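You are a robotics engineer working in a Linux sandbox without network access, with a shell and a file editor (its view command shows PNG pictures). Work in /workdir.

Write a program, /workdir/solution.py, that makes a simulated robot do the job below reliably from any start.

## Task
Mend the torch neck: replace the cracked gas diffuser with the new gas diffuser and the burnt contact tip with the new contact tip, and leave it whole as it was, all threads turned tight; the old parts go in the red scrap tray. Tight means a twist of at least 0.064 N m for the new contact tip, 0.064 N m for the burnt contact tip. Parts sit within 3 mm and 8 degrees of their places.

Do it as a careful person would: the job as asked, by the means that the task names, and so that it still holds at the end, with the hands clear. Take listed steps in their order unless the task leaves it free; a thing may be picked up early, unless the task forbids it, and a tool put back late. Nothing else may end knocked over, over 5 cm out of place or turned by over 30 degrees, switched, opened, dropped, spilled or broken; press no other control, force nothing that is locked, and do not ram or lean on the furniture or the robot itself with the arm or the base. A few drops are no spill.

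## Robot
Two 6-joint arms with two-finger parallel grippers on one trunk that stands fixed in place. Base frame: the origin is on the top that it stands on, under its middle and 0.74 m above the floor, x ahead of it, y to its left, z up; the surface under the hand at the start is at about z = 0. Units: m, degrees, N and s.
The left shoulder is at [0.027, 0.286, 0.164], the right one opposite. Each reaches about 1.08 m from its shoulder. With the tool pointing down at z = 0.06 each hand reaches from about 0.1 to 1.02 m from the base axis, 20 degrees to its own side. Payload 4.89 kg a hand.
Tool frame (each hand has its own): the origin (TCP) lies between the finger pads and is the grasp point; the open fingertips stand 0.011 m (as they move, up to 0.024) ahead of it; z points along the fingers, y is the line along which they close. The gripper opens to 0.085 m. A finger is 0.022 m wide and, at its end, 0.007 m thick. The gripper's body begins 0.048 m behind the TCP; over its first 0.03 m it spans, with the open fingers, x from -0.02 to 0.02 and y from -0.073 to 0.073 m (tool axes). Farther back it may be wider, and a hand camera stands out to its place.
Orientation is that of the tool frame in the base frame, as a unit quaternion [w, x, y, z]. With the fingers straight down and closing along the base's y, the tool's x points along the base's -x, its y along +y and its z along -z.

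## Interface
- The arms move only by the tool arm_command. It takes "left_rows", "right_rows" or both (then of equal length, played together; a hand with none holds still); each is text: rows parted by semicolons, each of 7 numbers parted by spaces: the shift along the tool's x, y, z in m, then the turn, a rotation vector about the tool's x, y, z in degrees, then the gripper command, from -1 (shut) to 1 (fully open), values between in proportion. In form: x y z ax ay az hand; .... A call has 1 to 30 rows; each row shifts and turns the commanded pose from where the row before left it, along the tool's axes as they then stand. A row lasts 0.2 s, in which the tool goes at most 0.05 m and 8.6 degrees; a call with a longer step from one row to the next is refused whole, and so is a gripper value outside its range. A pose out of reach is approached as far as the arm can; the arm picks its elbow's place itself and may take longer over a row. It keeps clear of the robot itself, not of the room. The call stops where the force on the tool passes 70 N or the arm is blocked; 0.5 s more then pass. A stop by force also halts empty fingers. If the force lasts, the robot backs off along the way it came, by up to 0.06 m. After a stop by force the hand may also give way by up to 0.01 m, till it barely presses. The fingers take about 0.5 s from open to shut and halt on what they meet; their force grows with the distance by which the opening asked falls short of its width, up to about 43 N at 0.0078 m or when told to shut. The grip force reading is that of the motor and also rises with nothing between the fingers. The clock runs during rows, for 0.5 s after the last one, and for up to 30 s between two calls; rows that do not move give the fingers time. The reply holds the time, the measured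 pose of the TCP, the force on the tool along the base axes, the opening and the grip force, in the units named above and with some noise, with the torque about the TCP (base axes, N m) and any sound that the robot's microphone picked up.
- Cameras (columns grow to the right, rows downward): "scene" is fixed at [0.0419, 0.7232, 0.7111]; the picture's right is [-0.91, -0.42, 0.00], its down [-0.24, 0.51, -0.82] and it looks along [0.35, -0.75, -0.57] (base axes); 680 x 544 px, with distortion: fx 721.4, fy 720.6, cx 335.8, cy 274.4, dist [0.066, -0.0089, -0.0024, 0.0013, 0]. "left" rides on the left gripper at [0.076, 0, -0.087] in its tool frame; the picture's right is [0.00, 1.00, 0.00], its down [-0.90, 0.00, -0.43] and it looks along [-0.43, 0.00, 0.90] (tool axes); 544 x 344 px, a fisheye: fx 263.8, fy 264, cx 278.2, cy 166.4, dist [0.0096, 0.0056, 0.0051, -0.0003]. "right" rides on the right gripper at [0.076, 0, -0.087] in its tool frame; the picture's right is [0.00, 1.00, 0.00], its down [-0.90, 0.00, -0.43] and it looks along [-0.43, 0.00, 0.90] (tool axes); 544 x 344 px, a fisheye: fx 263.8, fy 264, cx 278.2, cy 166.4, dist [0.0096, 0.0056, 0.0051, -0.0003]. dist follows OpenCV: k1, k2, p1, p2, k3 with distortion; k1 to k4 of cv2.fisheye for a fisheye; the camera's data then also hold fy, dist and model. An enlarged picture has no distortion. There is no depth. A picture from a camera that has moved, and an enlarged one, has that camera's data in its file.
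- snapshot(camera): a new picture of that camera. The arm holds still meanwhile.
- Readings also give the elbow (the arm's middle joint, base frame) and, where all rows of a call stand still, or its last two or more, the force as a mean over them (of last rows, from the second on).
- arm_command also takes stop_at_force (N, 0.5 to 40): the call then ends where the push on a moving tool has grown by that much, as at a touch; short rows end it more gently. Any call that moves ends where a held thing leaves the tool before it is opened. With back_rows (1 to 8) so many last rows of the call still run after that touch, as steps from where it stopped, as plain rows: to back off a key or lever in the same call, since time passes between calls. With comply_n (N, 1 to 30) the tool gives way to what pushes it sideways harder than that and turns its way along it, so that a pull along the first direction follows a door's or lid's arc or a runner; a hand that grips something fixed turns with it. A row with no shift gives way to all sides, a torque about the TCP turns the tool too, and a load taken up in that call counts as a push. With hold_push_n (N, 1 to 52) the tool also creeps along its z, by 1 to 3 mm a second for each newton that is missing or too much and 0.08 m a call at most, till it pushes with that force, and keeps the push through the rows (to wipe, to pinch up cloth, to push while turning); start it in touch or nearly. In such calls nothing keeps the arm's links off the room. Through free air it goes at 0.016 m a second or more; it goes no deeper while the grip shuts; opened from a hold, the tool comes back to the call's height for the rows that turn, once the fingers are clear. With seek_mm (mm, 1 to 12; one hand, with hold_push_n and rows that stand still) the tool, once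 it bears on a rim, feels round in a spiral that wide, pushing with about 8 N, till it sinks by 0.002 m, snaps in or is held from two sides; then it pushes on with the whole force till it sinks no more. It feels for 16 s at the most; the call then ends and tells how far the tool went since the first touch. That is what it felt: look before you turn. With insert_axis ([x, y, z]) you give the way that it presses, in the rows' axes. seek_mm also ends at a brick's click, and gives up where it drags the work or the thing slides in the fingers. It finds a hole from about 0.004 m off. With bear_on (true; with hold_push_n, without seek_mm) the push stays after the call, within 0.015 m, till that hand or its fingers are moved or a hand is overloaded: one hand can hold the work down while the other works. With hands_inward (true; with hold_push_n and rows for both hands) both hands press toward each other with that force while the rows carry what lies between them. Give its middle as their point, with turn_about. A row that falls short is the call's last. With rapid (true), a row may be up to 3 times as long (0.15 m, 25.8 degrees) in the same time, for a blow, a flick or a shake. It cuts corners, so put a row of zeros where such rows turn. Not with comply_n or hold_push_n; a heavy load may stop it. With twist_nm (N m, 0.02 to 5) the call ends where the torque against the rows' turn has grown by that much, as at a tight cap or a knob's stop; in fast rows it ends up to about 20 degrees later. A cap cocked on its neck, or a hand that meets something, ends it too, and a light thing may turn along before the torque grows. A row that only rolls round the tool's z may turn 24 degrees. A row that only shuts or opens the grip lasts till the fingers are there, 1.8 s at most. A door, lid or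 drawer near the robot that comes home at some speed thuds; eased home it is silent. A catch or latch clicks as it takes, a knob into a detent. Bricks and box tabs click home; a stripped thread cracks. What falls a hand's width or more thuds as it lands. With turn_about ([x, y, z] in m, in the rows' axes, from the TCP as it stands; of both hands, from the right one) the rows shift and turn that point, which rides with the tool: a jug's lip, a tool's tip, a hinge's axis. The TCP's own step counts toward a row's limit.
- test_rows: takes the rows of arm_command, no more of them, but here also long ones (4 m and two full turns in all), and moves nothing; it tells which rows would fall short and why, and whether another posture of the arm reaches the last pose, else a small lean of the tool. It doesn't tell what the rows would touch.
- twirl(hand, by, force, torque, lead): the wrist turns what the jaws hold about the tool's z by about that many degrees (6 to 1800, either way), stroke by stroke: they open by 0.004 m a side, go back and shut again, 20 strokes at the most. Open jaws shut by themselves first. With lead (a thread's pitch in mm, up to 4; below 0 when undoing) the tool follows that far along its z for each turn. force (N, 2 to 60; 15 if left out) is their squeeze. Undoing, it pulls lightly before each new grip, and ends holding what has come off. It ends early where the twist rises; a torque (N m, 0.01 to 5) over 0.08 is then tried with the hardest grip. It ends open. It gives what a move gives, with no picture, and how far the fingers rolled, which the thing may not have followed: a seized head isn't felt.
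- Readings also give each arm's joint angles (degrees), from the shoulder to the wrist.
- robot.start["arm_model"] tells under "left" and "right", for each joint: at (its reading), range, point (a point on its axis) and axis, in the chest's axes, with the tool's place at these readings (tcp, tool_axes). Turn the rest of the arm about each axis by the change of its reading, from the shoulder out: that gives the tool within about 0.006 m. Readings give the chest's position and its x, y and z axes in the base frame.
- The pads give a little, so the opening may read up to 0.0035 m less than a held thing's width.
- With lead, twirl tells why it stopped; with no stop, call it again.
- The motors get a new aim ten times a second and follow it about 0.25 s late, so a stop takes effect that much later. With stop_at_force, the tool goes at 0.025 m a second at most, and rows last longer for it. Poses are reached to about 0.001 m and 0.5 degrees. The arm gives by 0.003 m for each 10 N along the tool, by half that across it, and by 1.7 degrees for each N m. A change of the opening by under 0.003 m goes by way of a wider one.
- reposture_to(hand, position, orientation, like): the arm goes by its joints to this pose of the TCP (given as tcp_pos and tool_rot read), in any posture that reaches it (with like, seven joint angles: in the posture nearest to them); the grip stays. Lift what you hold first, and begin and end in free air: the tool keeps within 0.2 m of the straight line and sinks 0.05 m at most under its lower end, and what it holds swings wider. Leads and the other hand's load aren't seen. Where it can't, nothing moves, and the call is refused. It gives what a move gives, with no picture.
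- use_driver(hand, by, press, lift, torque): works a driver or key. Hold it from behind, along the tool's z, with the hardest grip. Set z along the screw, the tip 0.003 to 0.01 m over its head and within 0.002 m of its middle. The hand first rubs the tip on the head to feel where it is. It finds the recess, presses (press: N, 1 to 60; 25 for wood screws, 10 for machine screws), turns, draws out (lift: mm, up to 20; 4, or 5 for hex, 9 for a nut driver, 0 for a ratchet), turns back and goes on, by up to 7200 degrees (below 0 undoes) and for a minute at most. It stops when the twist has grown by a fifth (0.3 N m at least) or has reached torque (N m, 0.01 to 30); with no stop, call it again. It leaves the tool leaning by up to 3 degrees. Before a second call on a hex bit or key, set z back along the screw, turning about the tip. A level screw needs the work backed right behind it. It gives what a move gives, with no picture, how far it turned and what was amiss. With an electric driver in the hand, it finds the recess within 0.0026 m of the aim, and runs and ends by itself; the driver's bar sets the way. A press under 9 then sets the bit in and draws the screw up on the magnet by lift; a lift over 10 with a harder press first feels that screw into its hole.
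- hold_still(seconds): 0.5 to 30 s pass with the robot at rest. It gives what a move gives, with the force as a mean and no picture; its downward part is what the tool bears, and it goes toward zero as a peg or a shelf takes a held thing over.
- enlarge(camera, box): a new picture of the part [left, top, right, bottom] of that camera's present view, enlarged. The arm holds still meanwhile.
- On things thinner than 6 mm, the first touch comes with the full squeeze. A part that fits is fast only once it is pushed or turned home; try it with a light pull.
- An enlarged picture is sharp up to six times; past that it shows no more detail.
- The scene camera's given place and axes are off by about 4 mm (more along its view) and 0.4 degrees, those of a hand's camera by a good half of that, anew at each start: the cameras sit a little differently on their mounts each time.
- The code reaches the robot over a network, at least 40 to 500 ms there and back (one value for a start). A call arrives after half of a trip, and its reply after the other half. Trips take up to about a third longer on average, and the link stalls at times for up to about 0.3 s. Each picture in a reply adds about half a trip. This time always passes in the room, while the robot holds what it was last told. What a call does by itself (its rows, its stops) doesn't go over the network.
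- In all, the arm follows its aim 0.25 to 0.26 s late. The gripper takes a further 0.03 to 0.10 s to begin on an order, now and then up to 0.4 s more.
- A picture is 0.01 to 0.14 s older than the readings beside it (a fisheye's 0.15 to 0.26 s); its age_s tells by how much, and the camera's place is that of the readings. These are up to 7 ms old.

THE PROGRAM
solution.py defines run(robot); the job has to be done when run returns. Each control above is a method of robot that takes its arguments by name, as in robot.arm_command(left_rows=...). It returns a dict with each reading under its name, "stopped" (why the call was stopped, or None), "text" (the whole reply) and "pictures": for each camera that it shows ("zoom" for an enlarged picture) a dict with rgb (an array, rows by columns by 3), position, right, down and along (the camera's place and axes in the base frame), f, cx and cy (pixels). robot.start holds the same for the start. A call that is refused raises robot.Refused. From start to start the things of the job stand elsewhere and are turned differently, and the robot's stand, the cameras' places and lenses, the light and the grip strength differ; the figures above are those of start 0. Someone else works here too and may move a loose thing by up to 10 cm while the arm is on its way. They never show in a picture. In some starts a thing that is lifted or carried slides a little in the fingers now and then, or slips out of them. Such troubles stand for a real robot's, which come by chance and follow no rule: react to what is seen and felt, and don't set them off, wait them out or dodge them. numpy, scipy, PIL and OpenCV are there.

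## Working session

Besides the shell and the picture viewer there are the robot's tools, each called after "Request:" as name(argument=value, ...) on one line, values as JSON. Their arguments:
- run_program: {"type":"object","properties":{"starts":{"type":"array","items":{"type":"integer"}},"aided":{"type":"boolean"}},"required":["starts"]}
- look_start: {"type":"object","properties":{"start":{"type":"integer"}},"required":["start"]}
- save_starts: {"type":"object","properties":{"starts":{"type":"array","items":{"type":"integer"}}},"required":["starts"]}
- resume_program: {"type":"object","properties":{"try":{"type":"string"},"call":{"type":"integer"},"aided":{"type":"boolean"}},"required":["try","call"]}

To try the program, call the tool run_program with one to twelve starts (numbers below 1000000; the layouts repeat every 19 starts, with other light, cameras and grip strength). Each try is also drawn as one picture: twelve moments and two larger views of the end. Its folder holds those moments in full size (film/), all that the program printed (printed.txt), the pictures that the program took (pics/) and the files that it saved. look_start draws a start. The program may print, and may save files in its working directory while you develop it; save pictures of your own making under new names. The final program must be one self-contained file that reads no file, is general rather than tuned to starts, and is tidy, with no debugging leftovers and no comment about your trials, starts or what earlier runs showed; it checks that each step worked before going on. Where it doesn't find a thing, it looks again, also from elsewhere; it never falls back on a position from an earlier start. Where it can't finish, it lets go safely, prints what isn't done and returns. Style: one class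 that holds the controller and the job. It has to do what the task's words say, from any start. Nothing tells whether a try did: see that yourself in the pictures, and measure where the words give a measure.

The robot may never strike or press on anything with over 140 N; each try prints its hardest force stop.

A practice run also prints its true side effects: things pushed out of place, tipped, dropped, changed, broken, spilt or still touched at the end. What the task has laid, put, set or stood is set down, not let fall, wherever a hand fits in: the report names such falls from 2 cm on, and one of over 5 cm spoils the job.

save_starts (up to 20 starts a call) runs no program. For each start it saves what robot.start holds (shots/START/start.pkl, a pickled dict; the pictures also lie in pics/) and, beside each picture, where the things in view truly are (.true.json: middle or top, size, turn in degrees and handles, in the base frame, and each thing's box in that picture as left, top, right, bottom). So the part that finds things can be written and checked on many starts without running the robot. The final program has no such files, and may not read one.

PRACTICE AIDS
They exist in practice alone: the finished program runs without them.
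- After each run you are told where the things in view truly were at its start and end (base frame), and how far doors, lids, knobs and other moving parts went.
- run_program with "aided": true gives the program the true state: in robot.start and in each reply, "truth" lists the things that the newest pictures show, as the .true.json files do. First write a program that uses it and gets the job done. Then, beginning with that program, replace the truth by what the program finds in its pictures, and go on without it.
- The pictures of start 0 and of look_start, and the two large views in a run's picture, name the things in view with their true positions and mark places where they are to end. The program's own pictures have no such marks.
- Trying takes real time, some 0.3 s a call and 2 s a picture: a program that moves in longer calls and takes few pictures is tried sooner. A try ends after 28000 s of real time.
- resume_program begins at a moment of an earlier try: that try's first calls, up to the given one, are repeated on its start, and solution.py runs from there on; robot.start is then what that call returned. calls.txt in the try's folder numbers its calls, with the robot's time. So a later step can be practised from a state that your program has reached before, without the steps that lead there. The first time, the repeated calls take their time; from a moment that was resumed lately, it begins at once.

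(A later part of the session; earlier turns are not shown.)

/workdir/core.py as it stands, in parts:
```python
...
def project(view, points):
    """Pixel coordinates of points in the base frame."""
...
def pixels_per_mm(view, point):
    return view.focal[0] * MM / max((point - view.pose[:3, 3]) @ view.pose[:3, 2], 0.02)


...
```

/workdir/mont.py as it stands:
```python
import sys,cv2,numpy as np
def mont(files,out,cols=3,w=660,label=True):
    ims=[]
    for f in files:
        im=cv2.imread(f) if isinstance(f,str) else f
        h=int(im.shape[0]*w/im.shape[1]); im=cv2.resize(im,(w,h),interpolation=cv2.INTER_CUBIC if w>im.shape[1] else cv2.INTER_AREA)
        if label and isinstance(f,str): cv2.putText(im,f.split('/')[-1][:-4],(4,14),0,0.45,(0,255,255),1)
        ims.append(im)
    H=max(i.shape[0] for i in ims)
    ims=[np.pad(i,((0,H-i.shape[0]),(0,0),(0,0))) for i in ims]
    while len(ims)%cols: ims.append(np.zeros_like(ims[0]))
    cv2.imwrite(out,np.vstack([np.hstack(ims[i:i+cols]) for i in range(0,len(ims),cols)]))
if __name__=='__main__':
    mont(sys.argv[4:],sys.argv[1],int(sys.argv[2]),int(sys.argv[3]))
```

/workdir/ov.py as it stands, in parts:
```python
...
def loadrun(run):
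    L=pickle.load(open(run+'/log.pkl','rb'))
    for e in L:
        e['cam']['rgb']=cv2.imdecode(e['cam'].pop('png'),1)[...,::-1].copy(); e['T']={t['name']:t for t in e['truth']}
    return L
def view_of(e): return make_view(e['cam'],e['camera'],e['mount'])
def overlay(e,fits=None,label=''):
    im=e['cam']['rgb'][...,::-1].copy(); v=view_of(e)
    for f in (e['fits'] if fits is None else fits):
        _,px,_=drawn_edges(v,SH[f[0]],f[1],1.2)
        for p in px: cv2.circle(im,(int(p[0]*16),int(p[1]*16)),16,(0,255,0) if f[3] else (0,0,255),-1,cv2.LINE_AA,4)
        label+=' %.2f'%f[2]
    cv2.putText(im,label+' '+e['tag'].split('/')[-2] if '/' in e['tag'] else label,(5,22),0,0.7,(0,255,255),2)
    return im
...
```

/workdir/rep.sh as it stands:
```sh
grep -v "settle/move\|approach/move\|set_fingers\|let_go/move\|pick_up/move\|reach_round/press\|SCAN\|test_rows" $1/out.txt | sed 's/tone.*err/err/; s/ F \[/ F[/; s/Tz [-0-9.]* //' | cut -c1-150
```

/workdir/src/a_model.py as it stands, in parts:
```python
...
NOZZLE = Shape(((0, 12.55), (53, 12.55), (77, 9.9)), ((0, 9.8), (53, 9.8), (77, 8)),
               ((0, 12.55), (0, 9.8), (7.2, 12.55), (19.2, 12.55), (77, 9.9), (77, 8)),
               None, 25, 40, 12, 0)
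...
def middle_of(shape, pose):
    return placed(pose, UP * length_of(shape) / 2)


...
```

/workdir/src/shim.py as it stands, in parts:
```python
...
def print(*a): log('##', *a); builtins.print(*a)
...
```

```bash
cd /workdir; sh rep.sh runs/027_start215 | head -80; echo ------; sh rep.sh runs/027_start222 | head -120
```

```text
1 2 park_left_arm [506.7 -240.6 438.7] h-0 l0 F[0.1 0.0 0.2] w 85.4     
2 8 park_left_arm [506.7 -240.6 438.7] h-0 l0 F[0.0 -1.0 0.6] w 85.4     
   MATCH 4 gas nozzle OK sup [0.58 0.19] [274.2 2.5 151.4] tilt 0.0 err [-0.8 2.5 -0.6] tilt 0 0.5s
   MATCH 5 gas nozzle OK sup [0.74 0.74 0.33] [271.5 2.7 144.7] tilt 0.0 err [-3.5 2.7 -7.3] tilt 0 0.5s
   MATCH 6 gas nozzle OK sup [0.80 0.80 0.66] [275.6 1.8 143.7] tilt 0.0 err [0.6 1.8 -8.3] tilt 0 0.3s
   MATCH 7 gas nozzle OK sup [0.64 0.64 0.29] [279.3 6.8 147.1] tilt 0.0 err [4.3 6.8 -4.9] tilt 0 0.4s
   MATCH 8 gas nozzle OK sup [0.75 0.75 0.33] [278.8 -1.6 144.7] tilt 0.0 err [3.8 -1.6 -7.3] tilt 0 1.3s
   CALIB [275.2 0.5 112.9] [-0.8 -1.2 -8.1] [-0.12 0.02 -0.31] sup 0.72
   MATCH 9 new contact tip OK sup [0.67 0.67 0.66 0.62] [126.9 -58.7 18.2] tilt 0.0 err [-0.1 0.3 -0.8] tilt 0 0.9s
   MATCH 10 new gas diffuser OK sup [0.71 0.36 0.34 0.30] [340.8 187.5 10.8] tilt 0.0 err [-0.2 0.5 -0.2] tilt 0 0.4s
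55 85 take/take_off/press [275.1 0.9 252.5] h-30 l0 F[-0.2 -0.1 -1.8] w 24.8 foot 87.7  pop  
   MATCH 11 gas nozzle OK sup [0.24 0.32 0.58 0.26] [277.6 0.0 226.8] tilt 2.2 err [2.6 -1.0 -0.2] tilt 0 0.5s
   HOLD gas nozzle True [0.1 0.0 13.4] -> [-3.2 0.6 25.7] skew 0.1
## Trouble: the gas nozzle slipped out of the fingers
62 96 back_away/press [311.0 84.1 267.2] h-30 l3 F[0.5 -0.3 0.2] w 30.1     
   MATCH 12 gas nozzle FAIL sup [0.19 0.21] [272.6 2.0 155.9] tilt 0.0 err [-374.4 -415.0 142.9] tilt 90 0.2s
   MATCH 13 gas nozzle FAIL sup [0.31 0.18] [275.2 0.5 135.5] tilt 0.0 err [-371.8 -416.5 122.5] tilt 90 0.3s
   MATCH 18 gas nozzle FAIL sup [0.30 0.33 0.29 0.29] [336.8 192.6 38.4] tilt 0.0 err [-310.2 -224.4 25.4] tilt 90 1.7s
   MATCH 19 gas nozzle FAIL sup [0.30 0.30 0.36 0.30] [336.8 188.7 38.4] tilt 0.0 err [-310.2 -228.3 25.4] tilt 90 1.6s
   MATCH 20 gas nozzle FAIL sup [0.19 0.12 0.10 0.12] [131.6 -55.3 38.4] tilt 0.0 err [-515.4 -472.3 25.4] tilt 90 2.2s
   MATCH 25 gas nozzle FAIL sup [0.38 0.39 0.36 0.33] [311.5 179.8 12.4] tilt 90.0 err [-335.5 -237.2 -0.6] tilt 90 1.9s
   MATCH 26 gas nozzle FAIL sup [0.22 0.24 0.21 0.26] [311.8 178.1 12.4] tilt 90.0 err [-335.2 -238.9 -0.6] tilt 90 1.7s
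   MATCH 27 gas nozzle FAIL sup [0.06 0.06 0.09 0.09] [63.6 -328.0 12.4] tilt 90.0 err [-583.4 -745.0 -0.6] tilt 90 1.9s
   MATCH 28 gas nozzle FAIL sup [0.33 0.27 0.30 0.28] [222.7 -279.6 16.4] tilt 90.0 err [-424.3 -696.6 3.4] tilt 90 1.9s
   MATCH 33 gas nozzle FAIL sup [0.29 0.33 0.29 0.29] [336.7 192.7 38.4] tilt 0.0 err [-310.3 -224.3 25.4] tilt 90 2.4s
   MATCH 34 gas nozzle FAIL sup [0.39 0.30 0.36 0.30] [311.6 179.7 12.4] tilt 90.0 err [-335.4 -237.3 -0.6] tilt 90 2.1s
## Trouble: the gas nozzle is nowhere to be seen
159 231 back_away/press [329.7 191.2 300.6] h90 l0 F[0.1 -0.7 0.2] w 40.2     
   MATCH 35 gas nozzle FAIL sup [0.18 0.21] [272.5 2.1 155.9] tilt 0.0 err [-374.5 -414.9 142.9] tilt 90 0.3s
   MATCH 36 gas nozzle FAIL sup [0.22 0.10] [275.2 0.5 137.4] tilt 0.0 err [-371.8 -416.5 124.4] tilt 90 0.3s
   MATCH 41 gas nozzle FAIL sup [0.32 0.30 0.30 0.30] [336.6 192.3 38.4] tilt 0.0 err [-310.4 -224.7 25.4] tilt 90 1.8s
   MATCH 42 gas nozzle FAIL sup [0.33 0.33 0.33 0.35] [343.6 190.3 38.4] tilt 0.0 err [-303.4 -226.7 25.4] tilt 90 1.6s
   MATCH 43 gas nozzle FAIL sup [0.20 0.09 0.11 0.11] [131.4 -54.8 38.4] tilt 0.0 err [-515.6 -471.8 25.4] tilt 90 1.7s
   MATCH 48 gas nozzle FAIL sup [0.39 0.38 0.35 0.39] [311.2 179.7 12.4] tilt 90.0 err [-335.8 -237.3 -0.6] tilt 90 1.7s
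   MATCH 49 gas nozzle FAIL sup [0.22 0.21 0.21 0.25] [311.6 178.0 12.4] tilt 90.0 err [-335.4 -239.0 -0.6] tilt 90 2.2s
   MATCH 50 gas nozzle FAIL sup [0.11 0.07 0.10 0.10] [42.0 -328.5 12.4] tilt 90.0 err [-605.0 -745.5 -0.6] tilt 90 1.8s
   MATCH 51 gas nozzle FAIL sup [0.28 0.28 0.21 0.28] [220.6 -278.1 16.4] tilt 90.0 err [-426.4 -695.1 3.4] tilt 90 1.5s
   MATCH 56 gas nozzle FAIL sup [0.36 0.38 0.36 0.33] [311.3 180.0 12.4] tilt 90.0 err [-335.7 -237.0 -0.6] tilt 90 1.8s
   MATCH 57 gas nozzle FAIL sup [0.21 0.22 0.25 0.23] [335.5 179.3 38.4] tilt 0.0 err [-311.5 -237.7 25.4] tilt 90 2.3s
## Trouble: the gas nozzle is nowhere to be seen
256 364 back_away/press [340.4 224.3 301.4] h60 l0 F[0.1 0.4 -0.2] w 50.0     
   MATCH 58 gas nozzle FAIL sup [0.20 0.20] [275.1 0.5 138.5] tilt 0.0 err [-371.9 -416.5 125.5] tilt 90 0.3s
   MATCH 59 gas nozzle FAIL sup [0.21 0.19] [275.2 0.5 138.1] tilt 0.0 err [-371.8 -416.5 125.1] tilt 90 0.2s
   MATCH 64 gas nozzle FAIL sup [0.29 0.32 0.29 0.29] [336.7 192.4 38.4] tilt 0.0 err [-310.3 -224.6 25.4] tilt 90 2.8s
   MATCH 65 gas nozzle FAIL sup [0.33 0.33 0.33 0.24] [311.9 180.5 12.4] tilt 90.0 err [-335.1 -236.5 -0.6] tilt 90 3.4s
   MATCH 66 gas nozzle FAIL sup [0.18 0.09 0.10 0.07] [130.9 -54.3 38.4] tilt 0.0 err [-516.1 -471.3 25.4] tilt 90 3.1s
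   MATCH 71 gas nozzle FAIL sup [0.39 0.34 0.39 0.36] [311.6 179.9 12.4] tilt 90.0 err [-335.4 -237.1 -0.6] tilt 90 2.6s
   MATCH 72 gas nozzle FAIL sup [0.12 0.20 0.25 0.22] [311.2 179.4 12.4] tilt 90.0 err [-335.8 -237.6 -0.6] tilt 90 3.1s
   MATCH 73 gas nozzle FAIL sup [0.05 0.11 0.09 0.11] [57.2 -329.5 12.4] tilt 90.0 err [-589.8 -746.5 -0.6] tilt 90 2.7s
   MATCH 78 gas nozzle FAIL sup [0.25 0.29 0.34 0.24] [336.9 192.5 38.4] tilt 0.0 err [-310.1 -224.5 25.4] tilt 90 2.7s
   MATCH 79 gas nozzle FAIL sup [0.37 0.37 0.36 0.35] [311.3 180.1 12.4] tilt 90.0 err [-335.7 -236.9 -0.6] tilt 90 2.7s
## Trouble: the gas nozzle is nowhere to be seen
349 504 back_away/press [340.3 190.8 300.2] h60 l0 F[0.3 -0.2 -0.1] w 59.8     
   MATCH 80 gas nozzle FAIL sup [0.19 0.20] [272.5 2.0 155.7] tilt 0.0 err [-374.5 -415.0 142.7] tilt 90 0.3s
   MATCH 81 gas nozzle FAIL sup [0.20 0.20] [275.2 0.5 138.4] tilt 0.0 err [-371.8 -416.5 125.4] tilt 90 0.5s
   MATCH 86 gas nozzle FAIL sup [0.29 0.29 0.30 0.29] [336.4 192.4 38.4] tilt 0.0 err [-310.6 -224.6 25.4] tilt 90 2.7s
   MATCH 87 gas nozzle FAIL sup [0.38 0.35 0.37 0.32] [312.1 180.3 12.4] tilt 90.0 err [-334.9 -236.7 -0.6] tilt 90 2.8s
   MATCH 88 gas nozzle FAIL sup [0.20 0.04 0.03 0.04] [131.0 -54.9 38.4] tilt 0.0 err [-516.0 -471.9 25.4] tilt 90 2.8s
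   MATCH 93 gas nozzle FAIL sup [0.43 0.14 0.43 0.13] [311.2 180.5 12.4] tilt 90.0 err [-335.8 -236.5 -0.6] tilt 90 2.8s
   MATCH 94 gas nozzle FAIL sup [0.13 0.21 0.25 0.22] [311.3 179.3 12.4] tilt 90.0 err [-335.7 -237.7 -0.6] tilt 90 2.7s
   MATCH 95 gas nozzle FAIL sup [0.06 0.09 0.12 0.05] [41.3 -329.4 12.4] tilt 90.0 err [-605.7 -746.4 -0.6] tilt 90 2.3s
   MATCH 100 gas nozzle FAIL sup [0.28 0.31 0.28 0.28] [336.9 192.7 38.4] tilt 0.0 err [-310.1 -224.3 25.4] tilt 90 2.9s
   MATCH 101 gas nozzle FAIL sup [0.39 0.35 0.37 0.34] [311.9 180.0 12.4] tilt 90.0 err [-335.1 -237.0 -0.6] tilt 90 2.6s
## Trouble: the gas nozzle is nowhere to be seen
442 645 back_away/press [318.2 191.0 300.0] h120 l0 F[-0.1 0.3 -0.4] w 70.0     
   MATCH 102 gas nozzle FAIL sup [0.20 0.21] [272.5 2.1 155.6] tilt 0.0 err [-374.5 -414.9 142.6] tilt 90 0.5s
   MATCH 103 gas nozzle FAIL sup [0.19 0.10] [275.2 0.6 138.4] tilt 0.0 err [-371.8 -416.4 125.4] tilt 90 0.4s
   MATCH 108 gas nozzle FAIL sup [0.30 0.35 0.30 0.30] [336.8 192.6 38.4] tilt 0.0 err [-310.2 -224.4 25.4] tilt 90 2.5s
   MATCH 109 gas nozzle FAIL sup [0.22 0.28 0.28 0.17] [284.4 154.2 12.4] tilt 90.0 err [-362.6 -262.8 -0.6] tilt 90 2.5s
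   MATCH 110 gas nozzle FAIL sup [0.14 0.11 0.07 0.11] [127.9 -24.7 12.4] tilt 90.0 err [-519.1 -441.7 -0.6] tilt 90 2.6s
   MATCH 115 gas nozzle FAIL sup [0.43 0.11 0.13 0.43] [311.3 180.4 12.4] tilt 90.0 err [-335.7 -236.6 -0.6] tilt 90 2.5s
   MATCH 116 gas nozzle FAIL sup [0.17 0.16 0.26 0.25] [311.5 179.4 12.4] tilt 90.0 err [-335.5 -237.6 -0.6] tilt 90 2.5s
   MATCH 121 gas nozzle FAIL sup [0.31 0.29 0.28 0.29] [311.9 176.6 12.4] tilt 90.0 err [-335.1 -240.4 -0.6] tilt 90 2.0s
   MATCH 122 gas nozzle FAIL sup [0.43 0.14 0.13 0.43] [311.1 180.5 12.4] tilt 90.0 err [-335.9 -236.5 -0.6] tilt 90 2.7s
## Trouble: the gas nozzle is nowhere to be seen
## Not done: take the gas nozzle off; scrap the burnt contact tip; scrap the cracked gas diffuser; fit the new gas diffuser; screw the new contact tip
## calls 530 pics 123 time 772.8 real 1193
------
1 2 park_left_arm [455.4 -327.4 417.4] h0 l0 F[-0.2 0.6 0.0] w 85.2     
2 8 park_left_arm [455.5 -327.3 417.4] h0 l0 F[0.1 -0.1 -0.2] w 85.2     
   MATCH 4 gas nozzle OK sup [0.73 0.15] [273.9 -50.3 151.4] tilt 0.0 err [-1.1 -0.3 -0.6] tilt 0 0.5s
   MATCH 5 gas nozzle OK sup [0.72 0.72 0.34] [274.3 -50.9 150.1] tilt 0.0 err [-0.7 -0.9 -1.9] tilt 0 0.5s
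   MATCH 6 gas nozzle OK sup [0.80 0.80 0.65] [273.5 -48.7 149.9] tilt 0.0 err [-1.5 1.3 -2.1] tilt 0 0.3s
   MATCH 7 gas nozzle OK sup [0.64 0.64 0.64] [274.9 -47.1 150.1] tilt 0.0 err [-0.1 2.9 -1.9] tilt 0 0.7s
   MATCH 8 gas nozzle OK sup [0.74 0.74 0.35] [276.6 -47.9 150.4] tilt 0.0 err [1.6 2.1 -1.6] tilt 0 0.7s
   CALIB [275.5 -49.4 113.6] [-2.7 0.5 -2.0] [-0.14 0.27 -0.05] sup 0.73
   MATCH 9 new contact tip OK sup [0.63 0.63 0.62 0.49] [299.5 56.5 19.0] tilt 0.0 err [0.5 0.5 -0.0] tilt 0 0.9s
   MATCH 10 new gas diffuser OK sup [0.73 0.31 0.22 0.25] [343.0 128.8 11.5] tilt 0.0 err [-0.0 0.8 0.5] tilt 0 0.4s
52 76 take/take_off/press [276.0 -48.6 252.9] h-30 l0 F[-0.3 -0.4 -1.2] w 24.7 foot 87.6  pop  
   MATCH 11 gas nozzle OK sup [0.26 0.19 0.56 0.23] [278.9 -48.9 227.9] tilt 1.8 err [2.9 0.1 -0.1] tilt 1 0.5s
   HOLD gas nozzle True [-0.4 0.0 13.2] -> [-0.4 1.1 24.1] skew 0.0
57 85 put_aside/set_down/press [339.7 260.6 63.3] h-30 l0 F[-0.4 -1.1 0.2] w 24.7 foot -112.8 STOP15   
67 162 take/take_off/twirl [275.1 -50.4 188.9] h190 l1 F[0.0 0.2 -0.1] w 22.4    -970.0 
68 204 take/take_off/twirl [274.3 -49.9 195.3] h189 l0 F[-0.1 0.5 -0.4] w 14.4  it has come off its thread and is still held  -540.0 
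70 207 take/take_off/press [274.2 -49.9 203.1] h189 l0 F[0.1 0.2 -0.5] w 14.4 foot 56.0    
77 222 scrap/set_down/press [219.0 -265.0 36.6] h60 l24 F[0.9 -0.1 0.3] w 12.8 foot -107.8 STOP22   
91 239 take/take_off/press [275.0 -49.4 198.4] h60 l0 F[0.1 0.7 -0.6] w 18.1 foot 56.2    
98 252 scrap/set_down/press [202.3 -304.2 33.7] h60 l24 F[1.0 -0.2 1.5] w 18.1 foot -105.8 STOP22   
   MATCH 16 new gas diffuser OK sup [0.81 0.40 0.33 0.26] [343.5 128.4 11.4] tilt 0.0 err [0.5 0.4 0.4] tilt 0 0.3s
## SLIDE new gas diffuser -1.9 -0.6 -0.0
   MATCH 17 new gas diffuser OK sup [0.69 0.72 0.47 0.46] [275.6 -50.2 191.4] tilt 0.6 err [0.6 -0.2 1.4] tilt 0 0.3s
   HOLD new gas diffuser True [0.6 0.0 18.4] -> [-1.4 -0.3 18.4] skew 0.1
125 287 fit_diffuser/lower_onto_torch/press [275.1 -49.1 185.1] h50 l0 F[0.3 0.2 0.0] w 18.4 foot 42.1 STOP5   
126 292 fit_diffuser/lower_onto_torch [275.9 -48.8 162.8] h50 l0 F[0.2 0.4 0.3] w 18.4 foot 19.8 stopped in row 1 (right hand): it sank and bears agai
   MATCH 18 new gas diffuser OK sup [0.74 0.74] [275.3 -49.4 146.4] tilt 0.0 err [0.3 0.6 0.4] tilt 0 0.2s
   MATCH 19 new contact tip OK sup [0.77 0.77 0.77 0.77] [299.9 56.7 18.9] tilt 0.0 err [0.9 0.7 -0.1] tilt 0 0.6s
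## SLIDE new contact tip -1.4 0.5 0.0
   MATCH 20 new contact tip OK sup [0.76 0.76 0.27 0.51] [275.3 -48.4 197.0] tilt 0.4 err [-0.7 0.6 0.0] tilt 0 0.5s
   HOLD new contact tip True [-0.7 -0.0 14.7] -> [-0.8 -0.9 14.7] skew 0.1
151 324 fit_tip/lower_onto_torch/press [275.7 -49.7 187.8] h202 l0 F[0.2 0.3 0.8] w 12.5 foot 41.1 STOP6   
152 329 fit_tip/lower_onto_torch [275.6 -49.6 187.7] h202 l0 F[0.9 -0.7 0.2] w 12.5 foot 41.0 stopped in row 1 (right hand): it sank and bears again, 
153 336 fit_tip/start_thread [274.4 -49.6 187.0] h-39 l1 F[-3.5 -1.9 3.3] w 12.5 foot 40.3    
154 339 fit_tip/start_thread [275.2 -49.3 186.7] h-119 l1 F[-1.0 -1.7 3.0] w 12.5 foot 40.0    
155 341 fit_tip/start_thread/press [275.2 -49.3 186.7] h-119 l1 F[0.0 -0.1 -0.9] w 12.5 foot 40.0 STOP6   
162 415 fit_tip/twirl [275.2 -50.1 182.9] h-108 l1 F[-0.3 -0.8 -0.1] w 19.2    1070.0 
163 436 fit_tip/twirl [275.1 -50.0 182.4] h80 l0 F[1.1 0.0 -0.8] w 19.5  the twist at the wrist rose to the torque asked for  41.0 
165 439 fit_tip/move [275.5 -50.1 227.8] h80 l0 F[0.1 -0.8 0.2] w 27.7     
   MATCH 21 new contact tip OK sup [0.69 0.70 0.69 0.57] [275.5 -49.5 169.7] tilt 0.0 err [0.5 0.5 0.7] tilt 0 0.5s
   MATCH 22 gas nozzle OK sup [0.70 0.17 0.17 0.16] [347.3 258.0 39.0] tilt 0.0 err [0.3 1.0 -0.0] tilt 0 1.7s
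   MATCH 23 gas nozzle OK sup [0.69 0.16 0.16 0.15] [347.0 257.9 39.0] tilt 0.0 err [-0.0 0.9 0.0] tilt 0 1.7s
## SLIDE gas nozzle -1.8 1.3 -2.8
## Trouble: the arm fell short of its aim
191 481 back_away/press [276.3 -49.2 319.2] h50 l0 F[0.1 0.8 -0.9] w 22.5 foot 154.4    
   MATCH 24 gas nozzle FAIL sup [0.19 0.10 0.14 0.09] [279.5 -46.6 276.2] tilt 26.7 err [8.5 7.4 49.2] tilt 10 1.1s
   HOLD gas nozzle False [-0.1 -0.0 12.7] -> [-0.1 -0.0 12.7] skew 0.2
   MATCH 25 gas nozzle FAIL sup [0.18 0.13 0.15 0.10] [278.9 -47.2 277.3] tilt 27.3 err [7.9 6.8 50.3] tilt 10 0.8s
   HOLD gas nozzle False [-0.1 -0.0 12.7] -> [-0.1 -0.0 12.7] skew 0.2
200 492 put_aside/set_down/press [340.1 256.2 65.5] h59 l0 F[-0.3 0.6 0.6] w 24.2 foot -99.3 STOP2   
   MATCH 26 gas nozzle FAIL sup [0.22 0.29 0.31 0.25] [338.8 240.4 13.1] tilt 90.0 err [4.8 7.4 0.1] tilt 90 1.6s
## Trouble: the gas nozzle isn't where it was
210 510 back_away/press [340.0 256.8 188.3] h60 l0 F[-0.3 0.7 0.0] w 48.8     
   MATCH 27 gas nozzle FAIL sup [0.18 0.18] [275.3 -49.4 139.0] tilt 0.0 err [-58.7 -282.4 126.0] tilt 90 0.4s
   MATCH 28 gas nozzle FAIL sup [0.26 0.24] [275.5 -52.6 155.8] tilt 0.0 err [-58.5 -285.6 142.8] tilt 90 0.5s
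   MATCH 33 gas nozzle FAIL sup [0.30 0.23 0.36 0.29] [336.4 235.8 13.0] tilt 90.0 err [2.4 2.8 0.0] tilt 90 2.8s
   MATCH 34 gas nozzle FAIL sup [0.30 0.30 0.38 0.38] [333.8 230.6 13.1] tilt 90.0 err [-0.2 -2.4 0.1] tilt 90 2.7s
   MATCH 35 gas nozzle FAIL sup [0.29 0.28 0.20 0.27] [312.3 127.2 25.1] tilt 90.0 err [-21.7 -105.8 12.1] tilt 90 2.8s
   MATCH 36 gas nozzle FAIL sup [0.38 0.38 0.38 0.34] [187.0 -260.5 17.1] tilt 90.0 err [-147.0 -493.5 4.1] tilt 90 2.7s
   MATCH 37 gas nozzle FAIL sup [0.34 0.33 0.29 0.33] [192.9 -336.2 17.1] tilt 90.0 err [-141.1 -569.2 4.1] tilt 90 2.6s
   MATCH 42 gas nozzle FAIL sup [0.26 0.31 0.26 0.24] [336.1 236.0 13.1] tilt 90.0 err [2.1 3.0 0.1] tilt 90 2.8s
   MATCH 43 gas nozzle FAIL sup [0.36 0.27 0.35 0.29] [333.8 231.8 13.1] tilt 90.0 err [-0.2 -1.2 0.1] tilt 90 2.7s
   MATCH 44 gas nozzle FAIL sup [0.37 0.36 0.36 0.39] [245.3 -282.4 17.1] tilt 90.0 err [-88.7 -515.4 4.1] tilt 90 2.6s
   MATCH 45 gas nozzle FAIL sup [0.06 0.10 0.05 0.10] [40.5 -329.0 13.1] tilt 90.0 err [-293.5 -562.0 0.1] tilt 90 2.5s
   MATCH 46 gas nozzle FAIL sup [0.32 0.30 0.27 0.28] [192.9 -336.1 17.1] tilt 90.0 err [-141.1 -569.1 4.1] tilt 90 2.6s
   MATCH 51 gas nozzle FAIL sup [0.29 0.26 0.35 0.18] [336.3 235.9 13.0] tilt 90.0 err [2.3 2.9 0.0] tilt 90 2.8s
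   MATCH 52 gas nozzle FAIL sup [0.29 0.29 0.38 0.38] [333.6 231.1 13.1] tilt 90.0 err [-0.4 -1.9 0.1] tilt 90 2.1s
   MATCH 53 gas nozzle FAIL sup [0.37 0.37 0.38 0.35] [246.2 -282.6 17.1] tilt 90.0 err [-87.8 -515.6 4.1] tilt 90 2.7s
   MATCH 54 gas nozzle FAIL sup [0.34 0.31 0.28 0.28] [194.1 -333.4 17.1] tilt 90.0 err [-139.9 -566.4 4.1] tilt 90 2.7s
   MATCH 55 gas nozzle FAIL sup [0.34 0.25 0.13 0.12] [311.5 131.1 13.1] tilt 90.0 err [-22.5 -101.9 0.1] tilt 90 2.4s
## Trouble: the gas nozzle is nowhere to be seen
331 691 back_away/press [350.6 147.0 300.2] h30 l0 F[0.0 0.2 0.0] w 58.4     
   MATCH 56 gas nozzle FAIL sup [0.18 0.17] [275.7 -49.5 138.6] tilt 0.0 err [-58.3 -282.5 125.6] tilt 90 0.4s
   MATCH 57 gas nozzle FAIL sup [0.17 0.20] [275.5 -49.4 138.5] tilt 0.0 err [-58.5 -282.4 125.5] tilt 90 0.3s
   MATCH 62 gas nozzle FAIL sup [0.28 0.26 0.30 0.28] [336.5 236.8 13.1] tilt 90.0 err [2.5 3.8 0.1] tilt 90 2.7s
   MATCH 63 gas nozzle FAIL sup [0.30 0.30 0.37 0.38] [333.6 230.3 13.1] tilt 90.0 err [-0.4 -2.7 0.1] tilt 90 2.6s
   MATCH 64 gas nozzle FAIL sup [0.42 0.44 0.42 0.44] [312.1 130.5 13.1] tilt 90.0 err [-21.9 -102.5 0.1] tilt 90 2.4s
   MATCH 65 gas nozzle FAIL sup [0.38 0.42 0.34 0.39] [248.0 -283.2 17.1] tilt 90.0 err [-86.0 -516.2 4.1] tilt 90 2.5s
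   MATCH 66 gas nozzle FAIL sup [0.34 0.29 0.31 0.28] [192.9 -336.1 17.1] tilt 90.0 err [-141.1 -569.1 4.1] tilt 90 2.8s
   MATCH 71 gas nozzle OK sup [0.30 0.49 0.24 0.26] [335.2 234.6 13.0] tilt 90.0 err [1.2 1.6 0.0] tilt 90 2.9s
   MATCH 72 gas nozzle OK sup [0.69 0.69 0.46 0.35] [334.9 234.0 12.9] tilt 90.0 err [0.9 1.0 -0.1] tilt 90 1.8s
   MATCH 73 gas nozzle OK sup [0.63 0.63 0.63 0.53] [339.3 243.2 42.5] tilt 90.8 err [1.3 1.2 1.5] tilt 90 0.6s
   HOLD gas nozzle True [-1.1 0.0 17.1] -> [-1.2 -0.6 17.1] skew 56.6
427 815 put_aside/set_down/press [148.0 166.5 48.2] h-29 l56 F[-0.5 -0.4 0.3] w 25.0 foot -112.3 STOP14   
   MATCH 74 gas nozzle OK sup [0.74 0.16 0.17 0.15] [161.5 159.8 39.0] tilt 0.0 err [0.5 0.8 0.0] tilt 0 1.2s
   MATCH 75 gas nozzle OK sup [0.78 0.49 0.49 0.25] [274.8 -48.0 249.4] tilt 0.2 err [0.8 -0.0 1.4] tilt 0 0.7s
   HOLD gas nozzle True [0.2 0.0 14.3] -> [-0.8 -0.3 14.3] skew 0.1
450 853 fit_nozzle/lower_onto_torch/press [275.3 -49.8 179.4] h50 l0 F[0.8 1.1 -4.2] w 24.9 foot 13.0 STOP25   
451 864 fit_nozzle/lower_onto_torch [275.1 -48.9 166.8] h50 l1 F[-0.6 1.0 0.4] w 24.9 foot 0.4 stopped in row 1 (right hand): it sank and bears again,
452 865 fit_nozzle/press [275.6 -49.0 166.2] h50 l1 F[-4.2 -1.4 12.8] w 24.9 foot -0.2    
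458 876 fit_nozzle/push_home/press [275.9 -50.2 213.6] h50 l0 F[0.8 -0.5 2.5] w 0.0  STOP21   
459 877 fit_nozzle/push_home/move [276.1 -49.8 249.3] h50 l0 F[0.9 -0.3 0.4] w 0.0     
   MATCH 76 gas nozzle OK sup [0.78 0.47] [275.5 -49.5 152.4] tilt 0.0 err [0.5 0.5 1.4] tilt 1 0.4s
## The torch neck is mended.
## calls 466 pics 77 time 883.7 real 1313
```

```bash
cd /workdir; grep -n "" runs/027_start222/out.txt | sed -n '/SLIDE gas nozzle/,/put_aside\/set_down\/press/p' | cut -c1-200 | head -40; echo; sed -n '/HOLD gas nozzle/,/back_away\/press/p' runs/027_start215/out.txt | head -20 | cut -c1-200; ls runs/027_start222 runs/027_start215; cat runs/027_start215/printed.txt | tail -20
```

```text
136:## SLIDE gas nozzle -1.8 1.3 -2.8
137:180 465 pick_up/reach_round/press [345.5 257.0 50.3] h60 l3 F [-0.1 -0.7 -0.8] Tz 0.00 w 39.6     
138:181 466 reach_round/settle/move [345.4 256.6 51.4] h60 l3 F [-0.3 0.0 1.0] Tz -0.02 w 39.6     
139:182 467 reach_round/settle/move [345.4 256.5 51.3] h60 l3 F [0.2 -0.7 0.0] Tz 0.04 w 39.6     
140:183 468 reach_round/settle/move [346.3 256.2 49.9] h60 l3 F [-0.5 -0.3 -0.1] Tz 0.00 w 39.6     
141:184 469 pick_up/grip/set_fingers [346.2 256.2 49.9] h60 l3 F [-1.2 0.4 0.0] Tz 0.03 w 24.5     
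142:185 470 take/pick_up/move [344.7 255.8 83.0] h60 l3 F [0.2 -0.4 2.2] Tz 0.02 w 23.5 foot -81.7    
143:187 472 bring_over_torch/approach/move [346.2 256.9 279.1] h60 l3 F [0.0 0.0 -1.6] Tz 0.01 w 23.5 foot 114.4    
144:188 475 bring_over_torch/approach/move [276.6 -50.9 279.1] h50 l0 F [-0.1 -0.2 -0.2] Tz 0.01 w 22.5 foot 114.3    
145:189 476 bring_over_torch/approach/move [278.3 -50.1 272.2] h50 l0 F [-2.9 -3.2 32.1] Tz 0.04 w 22.5 foot 107.4    
146:## Trouble: the arm fell short of its aim
147:191 481 back_away/press [276.3 -49.2 319.2] h50 l0 F [0.1 0.8 -0.9] Tz 0.03 w 22.5 foot 154.4    
148:193 483 bring_over_torch/approach/move [276.8 -47.8 270.8] h50 l0 F [0.7 -1.2 26.7] Tz 0.00 w 23.2 foot 106.0    
149:   MATCH 24 gas nozzle FAIL sup [0.19 0.10 0.14 0.09] [279.5 -46.6 276.2] tilt 26.7 tone [-0.00 -0.03 -0.05] err [8.5 7.4 49.2] tilt 10 1.1s
150:   HOLD gas nozzle False [-0.1 -0.0 12.7] -> [-0.1 -0.0 12.7] skew 0.2
151:   MATCH 25 gas nozzle FAIL sup [0.18 0.13 0.15 0.10] [278.9 -47.2 277.3] tilt 27.3 tone [-0.00 -0.03 -0.01] err [7.9 6.8 50.3] tilt 10 0.8s
152:   HOLD gas nozzle False [-0.1 -0.0 12.7] -> [-0.1 -0.0 12.7] skew 0.2
153:199 491 set_down/approach/move [339.9 256.2 65.8] h59 l1 F [-0.1 0.4 -0.4] Tz 0.00 w 24.2 foot -99.0    
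154:200 492 put_aside/set_down/press [340.1 256.2 65.5] h59 l0 F [-0.3 0.6 0.6] Tz 0.00 w 24.2 foot -99.3 STOP2   

   HOLD gas nozzle True [0.1 0.0 13.4] -> [-3.2 0.6 25.7] skew 0.1
59 89 set_down/approach/move [310.2 80.6 207.8] h-30 l3 F [-0.6 0.3 0.7] Tz 0.02 w 0.4 foot 30.8 stopped in row 4 (right hand): the held thing left the tool; the commanded pose is now the measured one
## Trouble: the gas nozzle slipped out of the fingers
61 93 back_away/set_fingers [310.1 80.2 208.0] h-30 l3 F [-0.3 0.2 -0.2] Tz 0.01 w 30.1     
62 96 back_away/press [311.0 84.1 267.2] h-30 l3 F [0.5 -0.3 0.2] Tz 0.01 w 30.1     
runs/027_start215:
calls.txt
film
film.png
log.pkl
out.txt
pics
printed.txt
solution.py

runs/027_start222:
calls.txt
film
film.png
log.pkl
out.txt
pics
printed.txt
solution.py
Trouble: the gas nozzle slipped out of the fingers
Trouble: the gas nozzle is nowhere to be seen
Trouble: the gas nozzle is nowhere to be seen
Trouble: the gas nozzle is nowhere to be seen
Trouble: the gas nozzle is nowhere to be seen
Trouble: the gas nozzle is nowhere to be seen
Not done: take the gas nozzle off; scrap the burnt contact tip; scrap the cracked gas diffuser; fit the new gas diffuser; screw the new contact tip in; put the gas nozzle back on
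calls 530 pics 123 time 772.8 real 1193
```

```bash
cd /workdir; cat ov.py; grep -h "Trouble" runs/02[0-7]_start*/out.txt | sort | uniq -c | sort -rn
```

```text
import sys,pickle,cv2,numpy as np
from core import *
from mont import mont
SH={'gas nozzle':NOZZLE,'new gas diffuser':DIFFUSER,'cracked gas diffuser':DIFFUSER,'new contact tip':TIP,'burnt contact tip':TIP}
def loadrun(run):
    L=pickle.load(open(run+'/log.pkl','rb'))
    for e in L:
        e['cam']['rgb']=cv2.imdecode(e['cam'].pop('png'),1)[...,::-1].copy(); e['T']={t['name']:t for t in e['truth']}
    return L
def view_of(e): return make_view(e['cam'],e['camera'],e['mount'])
def overlay(e,fits=None,label=''):
    im=e['cam']['rgb'][...,::-1].copy(); v=view_of(e)
    for f in (e['fits'] if fits is None else fits):
        _,px,_=drawn_edges(v,SH[f[0]],f[1],1.2)
        for p in px: cv2.circle(im,(int(p[0]*16),int(p[1]*16)),16,(0,255,0) if f[3] else (0,0,255),-1,cv2.LINE_AA,4)
        label+=' %.2f'%f[2]
    cv2.putText(im,label+' '+e['tag'].split('/')[-2] if '/' in e['tag'] else label,(5,22),0,0.7,(0,255,255),2)
    return im
if __name__=='__main__':
    L=loadrun(sys.argv[1]); idx=[int(a) for a in sys.argv[4:]] or range(len(L))
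    mont([overlay(L[i],label=str(i)) for i in idx],'pics/a.png',int(sys.argv[2]),int(sys.argv[3]))
     41 ## Trouble: there is no clear way within reach
      7 ## Trouble: the gas nozzle is nowhere to be seen
      6 ## Trouble: the new contact tip doesn't sit straight in the fingers
      6 ## Trouble: the cracked gas diffuser didn't come to rest where it should
      5 ## Trouble: the new gas diffuser slipped out of the fingers
      4 ## Trouble: the cracked gas diffuser slipped out of the fingers
      3 ## Trouble: the gas nozzle slipped out of the fingers
      2 ## Trouble: the new gas diffuser isn't where it was
      2 ## Trouble: the new gas diffuser doesn't sit straight in the fingers
      2 ## Trouble: the new gas diffuser doesn't go on
      2 ## Trouble: the new contact tip slipped out of the fingers
      1 ## Trouble: the gas nozzle isn't where it was
      1 ## Trouble: the gas nozzle doesn't go on
      1 ## Trouble: the arm fell short of its aim
```

```bash
cd /workdir; grep -H "HOLD gas nozzle" runs/02[5-7]_start*/out.txt | cut -c1-120; python3 ov.py runs/027_start222 4 450 11 23 24 25 26 33 71 72
```

```text
runs/025_start192/out.txt:   HOLD gas nozzle True [-0.5 0.0 13.7] -> [-1.1 0.4 13.7] skew 0.1
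runs/025_start192/out.txt:   HOLD gas nozzle True [0.1 -0.0 13.9] -> [-0.3 0.6 13.9] skew 0.2
runs/025_start196/out.txt:   HOLD gas nozzle True [0.4 -0.0 14.0] -> [-0.9 -0.6 14.0] skew 0.1
runs/025_start196/out.txt:   HOLD gas nozzle True [-0.2 -0.0 13.4] -> [0.7 -0.5 9.8] skew 0.0
runs/025_start197/out.txt:   HOLD gas nozzle True [0.6 -0.0 13.6] -> [0.2 0.1 13.6] skew 0.2
runs/025_start197/out.txt:   HOLD gas nozzle True [0.2 -0.0 13.5] -> [-0.9 -0.7 13.5] skew 0.1
runs/025_start198/out.txt:   HOLD gas nozzle True [-0.8 -0.0 14.1] -> [-1.5 -0.6 14.1] skew 0.0
runs/025_start198/out.txt:   HOLD gas nozzle True [-0.2 0.0 14.3] -> [-1.9 -0.2 14.3] skew 0.1
runs/025_start199/out.txt:   HOLD gas nozzle True [0.6 -0.0 13.1] -> [0.1 0.8 13.1] skew 0.0
runs/025_start199/out.txt:   HOLD gas nozzle True [0.2 0.0 13.4] -> [-0.4 0.6 13.4] skew 0.1
runs/025_start200/out.txt:   HOLD gas nozzle True [0.0 0.0 13.6] -> [-0.6 0.3 13.6] skew 0.1
runs/025_start200/out.txt:   HOLD gas nozzle True [0.3 -0.0 13.5] -> [-0.1 -0.5 13.5] skew 0.2
runs/025_start201/out.txt:   HOLD gas nozzle True [-0.1 -0.0 13.5] -> [-0.5 0.8 13.5] skew 0.0
runs/025_start202/out.txt:   HOLD gas nozzle True [-0.7 0.0 13.5] -> [-1.2 0.8 13.5] skew 0.1
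runs/025_start202/out.txt:   HOLD gas nozzle True [-0.4 -0.0 14.1] -> [-0.9 0.4 14.1] skew 0.1
runs/025_start203/out.txt:   HOLD gas nozzle True [-0.3 -0.0 14.0] -> [-1.4 -0.7 14.0] skew 0.2
runs/025_start203/out.txt:   HOLD gas nozzle True [0.1 0.0 14.0] -> [-0.9 0.8 14.0] skew 0.0
runs/025_start205/out.txt:   HOLD gas nozzle True [-0.2 -0.0 13.7] -> [-1.0 0.7 13.7] skew 0.0
runs/025_start205/out.txt:   HOLD gas nozzle True [-0.4 0.0 13.5] -> [-0.6 0.6 13.5] skew 0.1
runs/025_start206/out.txt:   HOLD gas nozzle True [-0.3 0.0 14.2] -> [-1.2 -0.2 14.2] skew 0.2
runs/025_start206/out.txt:   HOLD gas nozzle True [-0.6 -0.0 13.6] -> [-1.4 0.5 13.6] skew 0.2
runs/025_start208/out.txt:   HOLD gas nozzle True [0.3 -0.0 14.4] -> [-0.7 -0.8 14.4] skew 0.0
runs/025_start208/out.txt:   HOLD gas nozzle True [0.2 -0.0 14.2] -> [-0.4 -0.3 14.2] skew 0.1
runs/026_start190/out.txt:   HOLD gas nozzle True [0.1 -0.0 14.2] -> [0.1 0.1 14.2] skew 0.2
runs/026_start190/out.txt:   HOLD gas nozzle True [-0.2 -0.0 14.0] -> [-1.4 -0.1 14.0] skew 0.1
runs/026_start191/out.txt:   HOLD gas nozzle True [-0.6 0.0 14.0] -> [-0.9 -0.2 14.0] skew 0.3
runs/026_start199/out.txt:   HOLD gas nozzle True [-0.1 0.0 12.7] -> [-0.0 0.9 12.7] skew 0.0
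runs/026_start199/out.txt:   HOLD gas nozzle True [0.0 -0.0 13.6] -> [-0.6 0.5 13.6] skew 0.1
runs/026_start200/out.txt:   HOLD gas nozzle True [0.0 -0.0 13.6] -> [-0.4 0.6 13.6] skew 0.1
runs/026_start200/out.txt:   HOLD gas nozzle True [0.9 0.0 14.2] -> [-0.2 -0.5 14.2] skew 0.1
runs/026_start201/out.txt:   HOLD gas nozzle True [0.3 -0.0 13.7] -> [0.5 0.5 13.7] skew 0.0
runs/026_start201/out.txt:   HOLD gas nozzle True [0.4 -0.0 13.4] -> [-1.3 0.2 13.4] skew 0.0
runs/026_start203/out.txt:   HOLD gas nozzle True [-0.2 0.0 14.2] -> [-1.1 -0.3 14.2] skew 0.1
runs/026_start203/out.txt:   HOLD gas nozzle True [0.1 -0.0 13.5] -> [0.5 0.5 13.5] skew 0.3
runs/026_start203/out.txt:   HOLD gas nozzle True [-0.4 -0.0 13.1] -> [-1.2 0.2 13.1] skew 0.1
runs/026_start206/out.txt:   HOLD gas nozzle True [0.5 -0.0 13.9] -> [0.3 -0.9 13.9] skew 0.1
runs/026_start206/out.txt:   HOLD gas nozzle True [-0.3 0.0 13.6] -> [-1.0 0.3 13.6] skew 0.2
runs/026_start207/out.txt:   HOLD gas nozzle True [0.2 0.0 14.2] -> [-0.6 0.9 14.2] skew 0.1
runs/026_start207/out.txt:   HOLD gas nozzle True [0.4 -0.0 13.3] -> [-0.4 0.3 13.3] skew 0.1
runs/027_start209/out.txt:   HOLD gas nozzle True [-0.1 0.0 13.8] -> [-1.8 -0.2 13.8] skew 0.1
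runs/027_start209/out.txt:   HOLD gas nozzle True [-0.7 0.0 13.5] -> [-2.6 -0.9 15.3] skew 6.1
runs/027_start209/out.txt:   HOLD gas nozzle True [-2.6 -0.9 15.3] -> [-2.5 -0.9 15.3] skew 6.1
runs/027_start209/out.txt:   HOLD gas nozzle True [0.5 -0.0 13.8] -> [0.3 -0.9 13.8] skew 0.1
runs/027_start210/out.txt:   HOLD gas nozzle True [0.4 0.0 14.5] -> [0.7 -0.3 14.5] skew 0.1
runs/027_start210/out.txt:   HOLD gas nozzle True [0.4 0.0 13.1] -> [1.2 0.2 13.1] skew 0.0
runs/027_start212/out.txt:   HOLD gas nozzle True [0.4 0.0 13.3] -> [-0.4 -0.9 13.3] skew 0.1
runs/027_start212/out.txt:   HOLD gas nozzle True [0.2 -0.0 14.1] -> [1.0 -0.2 17.3] skew 0.2
runs/027_start215/out.txt:   HOLD gas nozzle True [0.1 0.0 13.4] -> [-3.2 0.6 25.7] skew 0.1
runs/027_start218/out.txt:   HOLD gas nozzle True [-0.4 -0.0 14.0] -> [-1.2 -0.9 14.0] skew 0.1
runs/027_start218/out.txt:   HOLD gas nozzle True [0.1 0.0 13.9] -> [-1.0 0.3 10.5] skew 0.1
runs/027_start221/out.txt:   HOLD gas nozzle True [-0.5 0.0 14.3] -> [-1.4 -0.6 14.3] skew 0.0
runs/027_start221/out.txt:   HOLD gas nozzle False [0.6 -0.0 14.3] -> [0.6 -0.0 14.3] skew 0.3
runs/027_start221/out.txt:   HOLD gas nozzle True [0.6 -0.0 14.3] -> [-0.7 0.7 22.6] skew 0.3
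runs/027_start221/out.txt:   HOLD gas nozzle True [0.0 -0.0 13.3] -> [-1.4 -0.1 13.3] skew 0.1
runs/027_start222/out.txt:   HOLD gas nozzle True [-0.4 0.0 13.2] -> [-0.4 1.1 24.1] skew 0.0
runs/027_start222/out.txt:   HOLD gas nozzle False [-0.1 -0.0 12.7] -> [-0.1 -0.0 12.7] skew 0.2
runs/027_start222/out.txt:   HOLD gas nozzle False [-0.1 -0.0 12.7] -> [-0.1 -0.0 12.7] skew 0.2
runs/027_start222/out.txt:   HOLD gas nozzle True [-1.1 0.0 17.1] -> [-1.2 -0.6 17.1] skew 56.6
runs/027_start222/out.txt:   HOLD gas nozzle True [0.2 0.0 14.3] -> [-0.8 -0.3 14.3] skew 0.1
runs/027_start226/out.txt:   HOLD gas nozzle True [0.5 -0.0 13.8] -> [-0.0 -0.2 13.8] skew 0.2
runs/027_start226/out.txt:   HOLD gas nozzle True [0.9 -0.0 13.3] -> [1.0 -0.6 13.3] skew 0.1
```

View /workdir/pics/a.png

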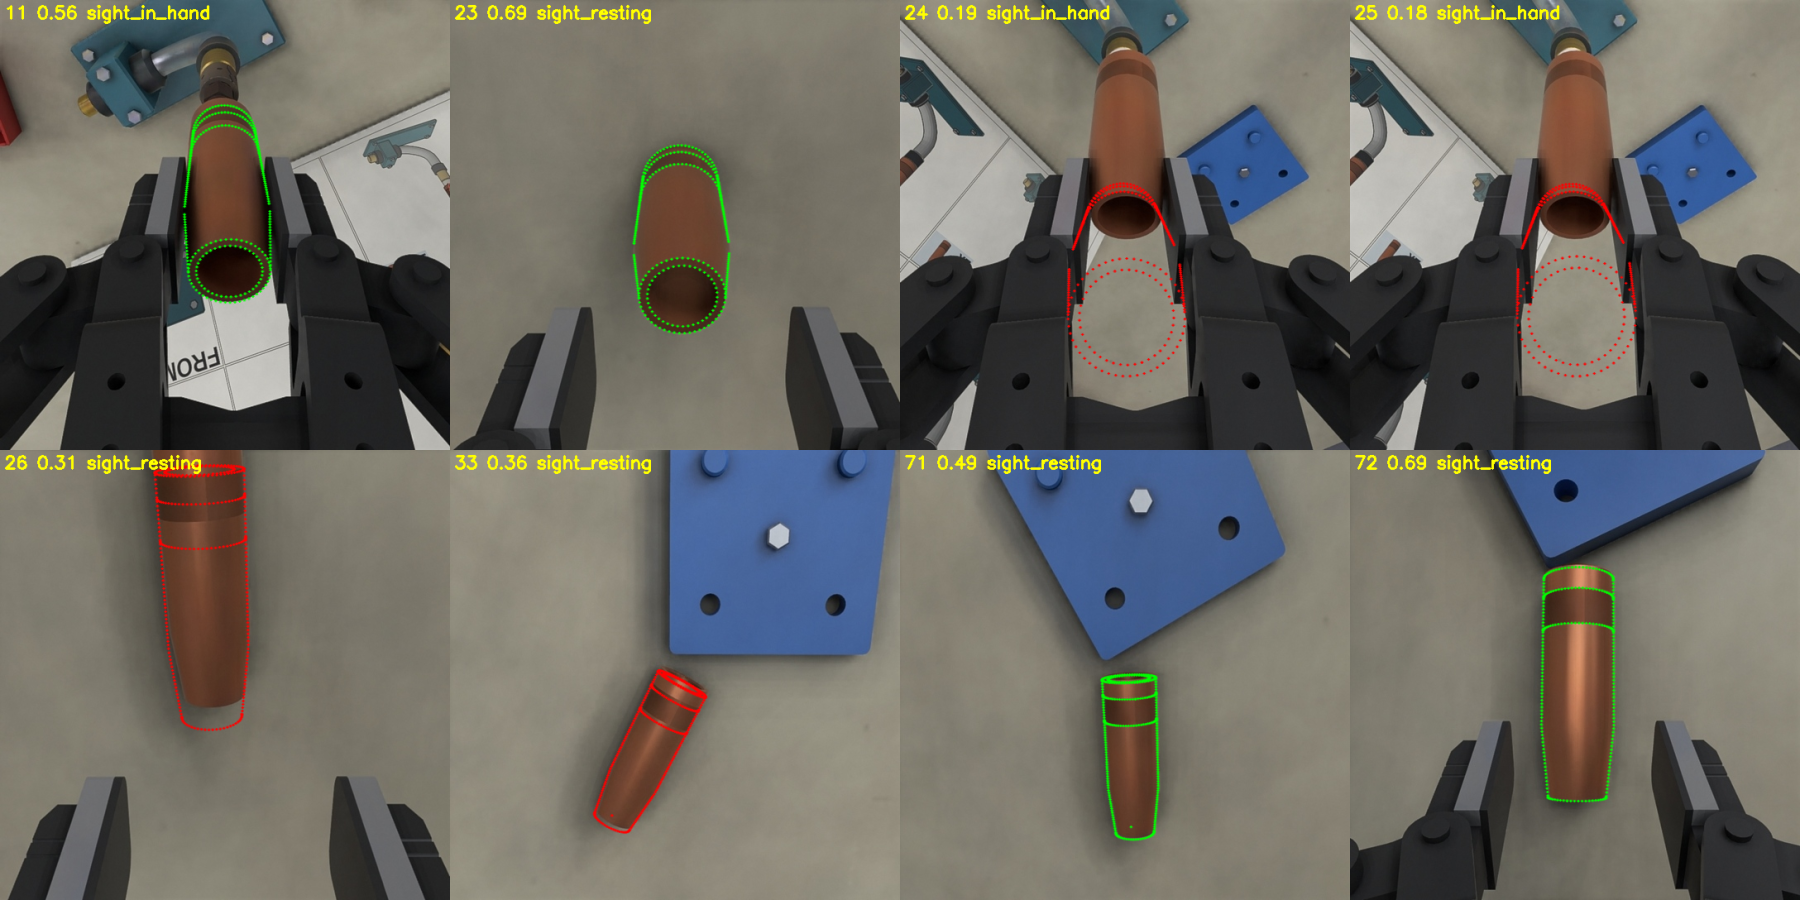

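```bash
cd /workdir; python3 - <<'E'
from ov import *
L=loadrun('runs/027_start222')
ims=[]
for i in (33,34,43,71):
    e=L[i]; f=e['fits'][0]; v=view_of(e)
    c=project(v,middle_of(NOZZLE,f[1])).astype(int)
    print(i,e['cam']['rgb'].shape,pixels_per_mm(v,middle_of(NOZZLE,f[1])),e['T']['gas nozzle'],len(f[4]),f[5])
    im=overlay(e); raw=e['cam']['rgb'][...,::-1]
    h=190
    crop=lambda a:cv2.resize(a[max(0,c[1]-h):c[1]+h,max(0,c[0]-h):c[0]+h],(600,600),interpolation=cv2.INTER_CUBIC)
    ims+= [crop(im)]
mont(ims,'pics/a.png',4,480)
E
```

```text
33 (544, 544, 3) 2.4624127907359057 {'name': 'gas nozzle', 'centre': [0.334, 0.233, 0.013], 'size': [0.025, 0.025, 0.077], 'yaw': -27.0, 'tilt': 90, 'foot_top_z': [-0.005, 0.03]} 112 (0.0408, (3, 3, 0.1, 0.001, 0.001, 8))
34 (544, 544, 3) 2.672436339161769 {'name': 'gas nozzle', 'centre': [0.334, 0.233, 0.013], 'size': [0.025, 0.025, 0.077], 'yaw': -27.0, 'tilt': 90, 'foot_top_z': [-0.005, 0.03]} 112 (0.0408, (3, 3, 0.1, 0.001, 0.001, 8))
43 (544, 544, 3) 2.6802223547834023 {'name': 'gas nozzle', 'centre': [0.334, 0.233, 0.013], 'size': [0.025, 0.025, 0.077], 'yaw': -27.0, 'tilt': 90, 'foot_top_z': [-0.005, 0.03]} 112 (0.0408, (3, 3, 0.1, 0.001, 0.001, 8))
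71 (544, 544, 3) 2.457356860869925 {'name': 'gas nozzle', 'centre': [0.334, 0.233, 0.013], 'size': [0.025, 0.025, 0.077], 'yaw': -27.0, 'tilt': 90, 'foot_top_z': [-0.005, 0.03]} 112 (0.0408, (3, 3, 0.1, 0.001, 0.001, 8))
```

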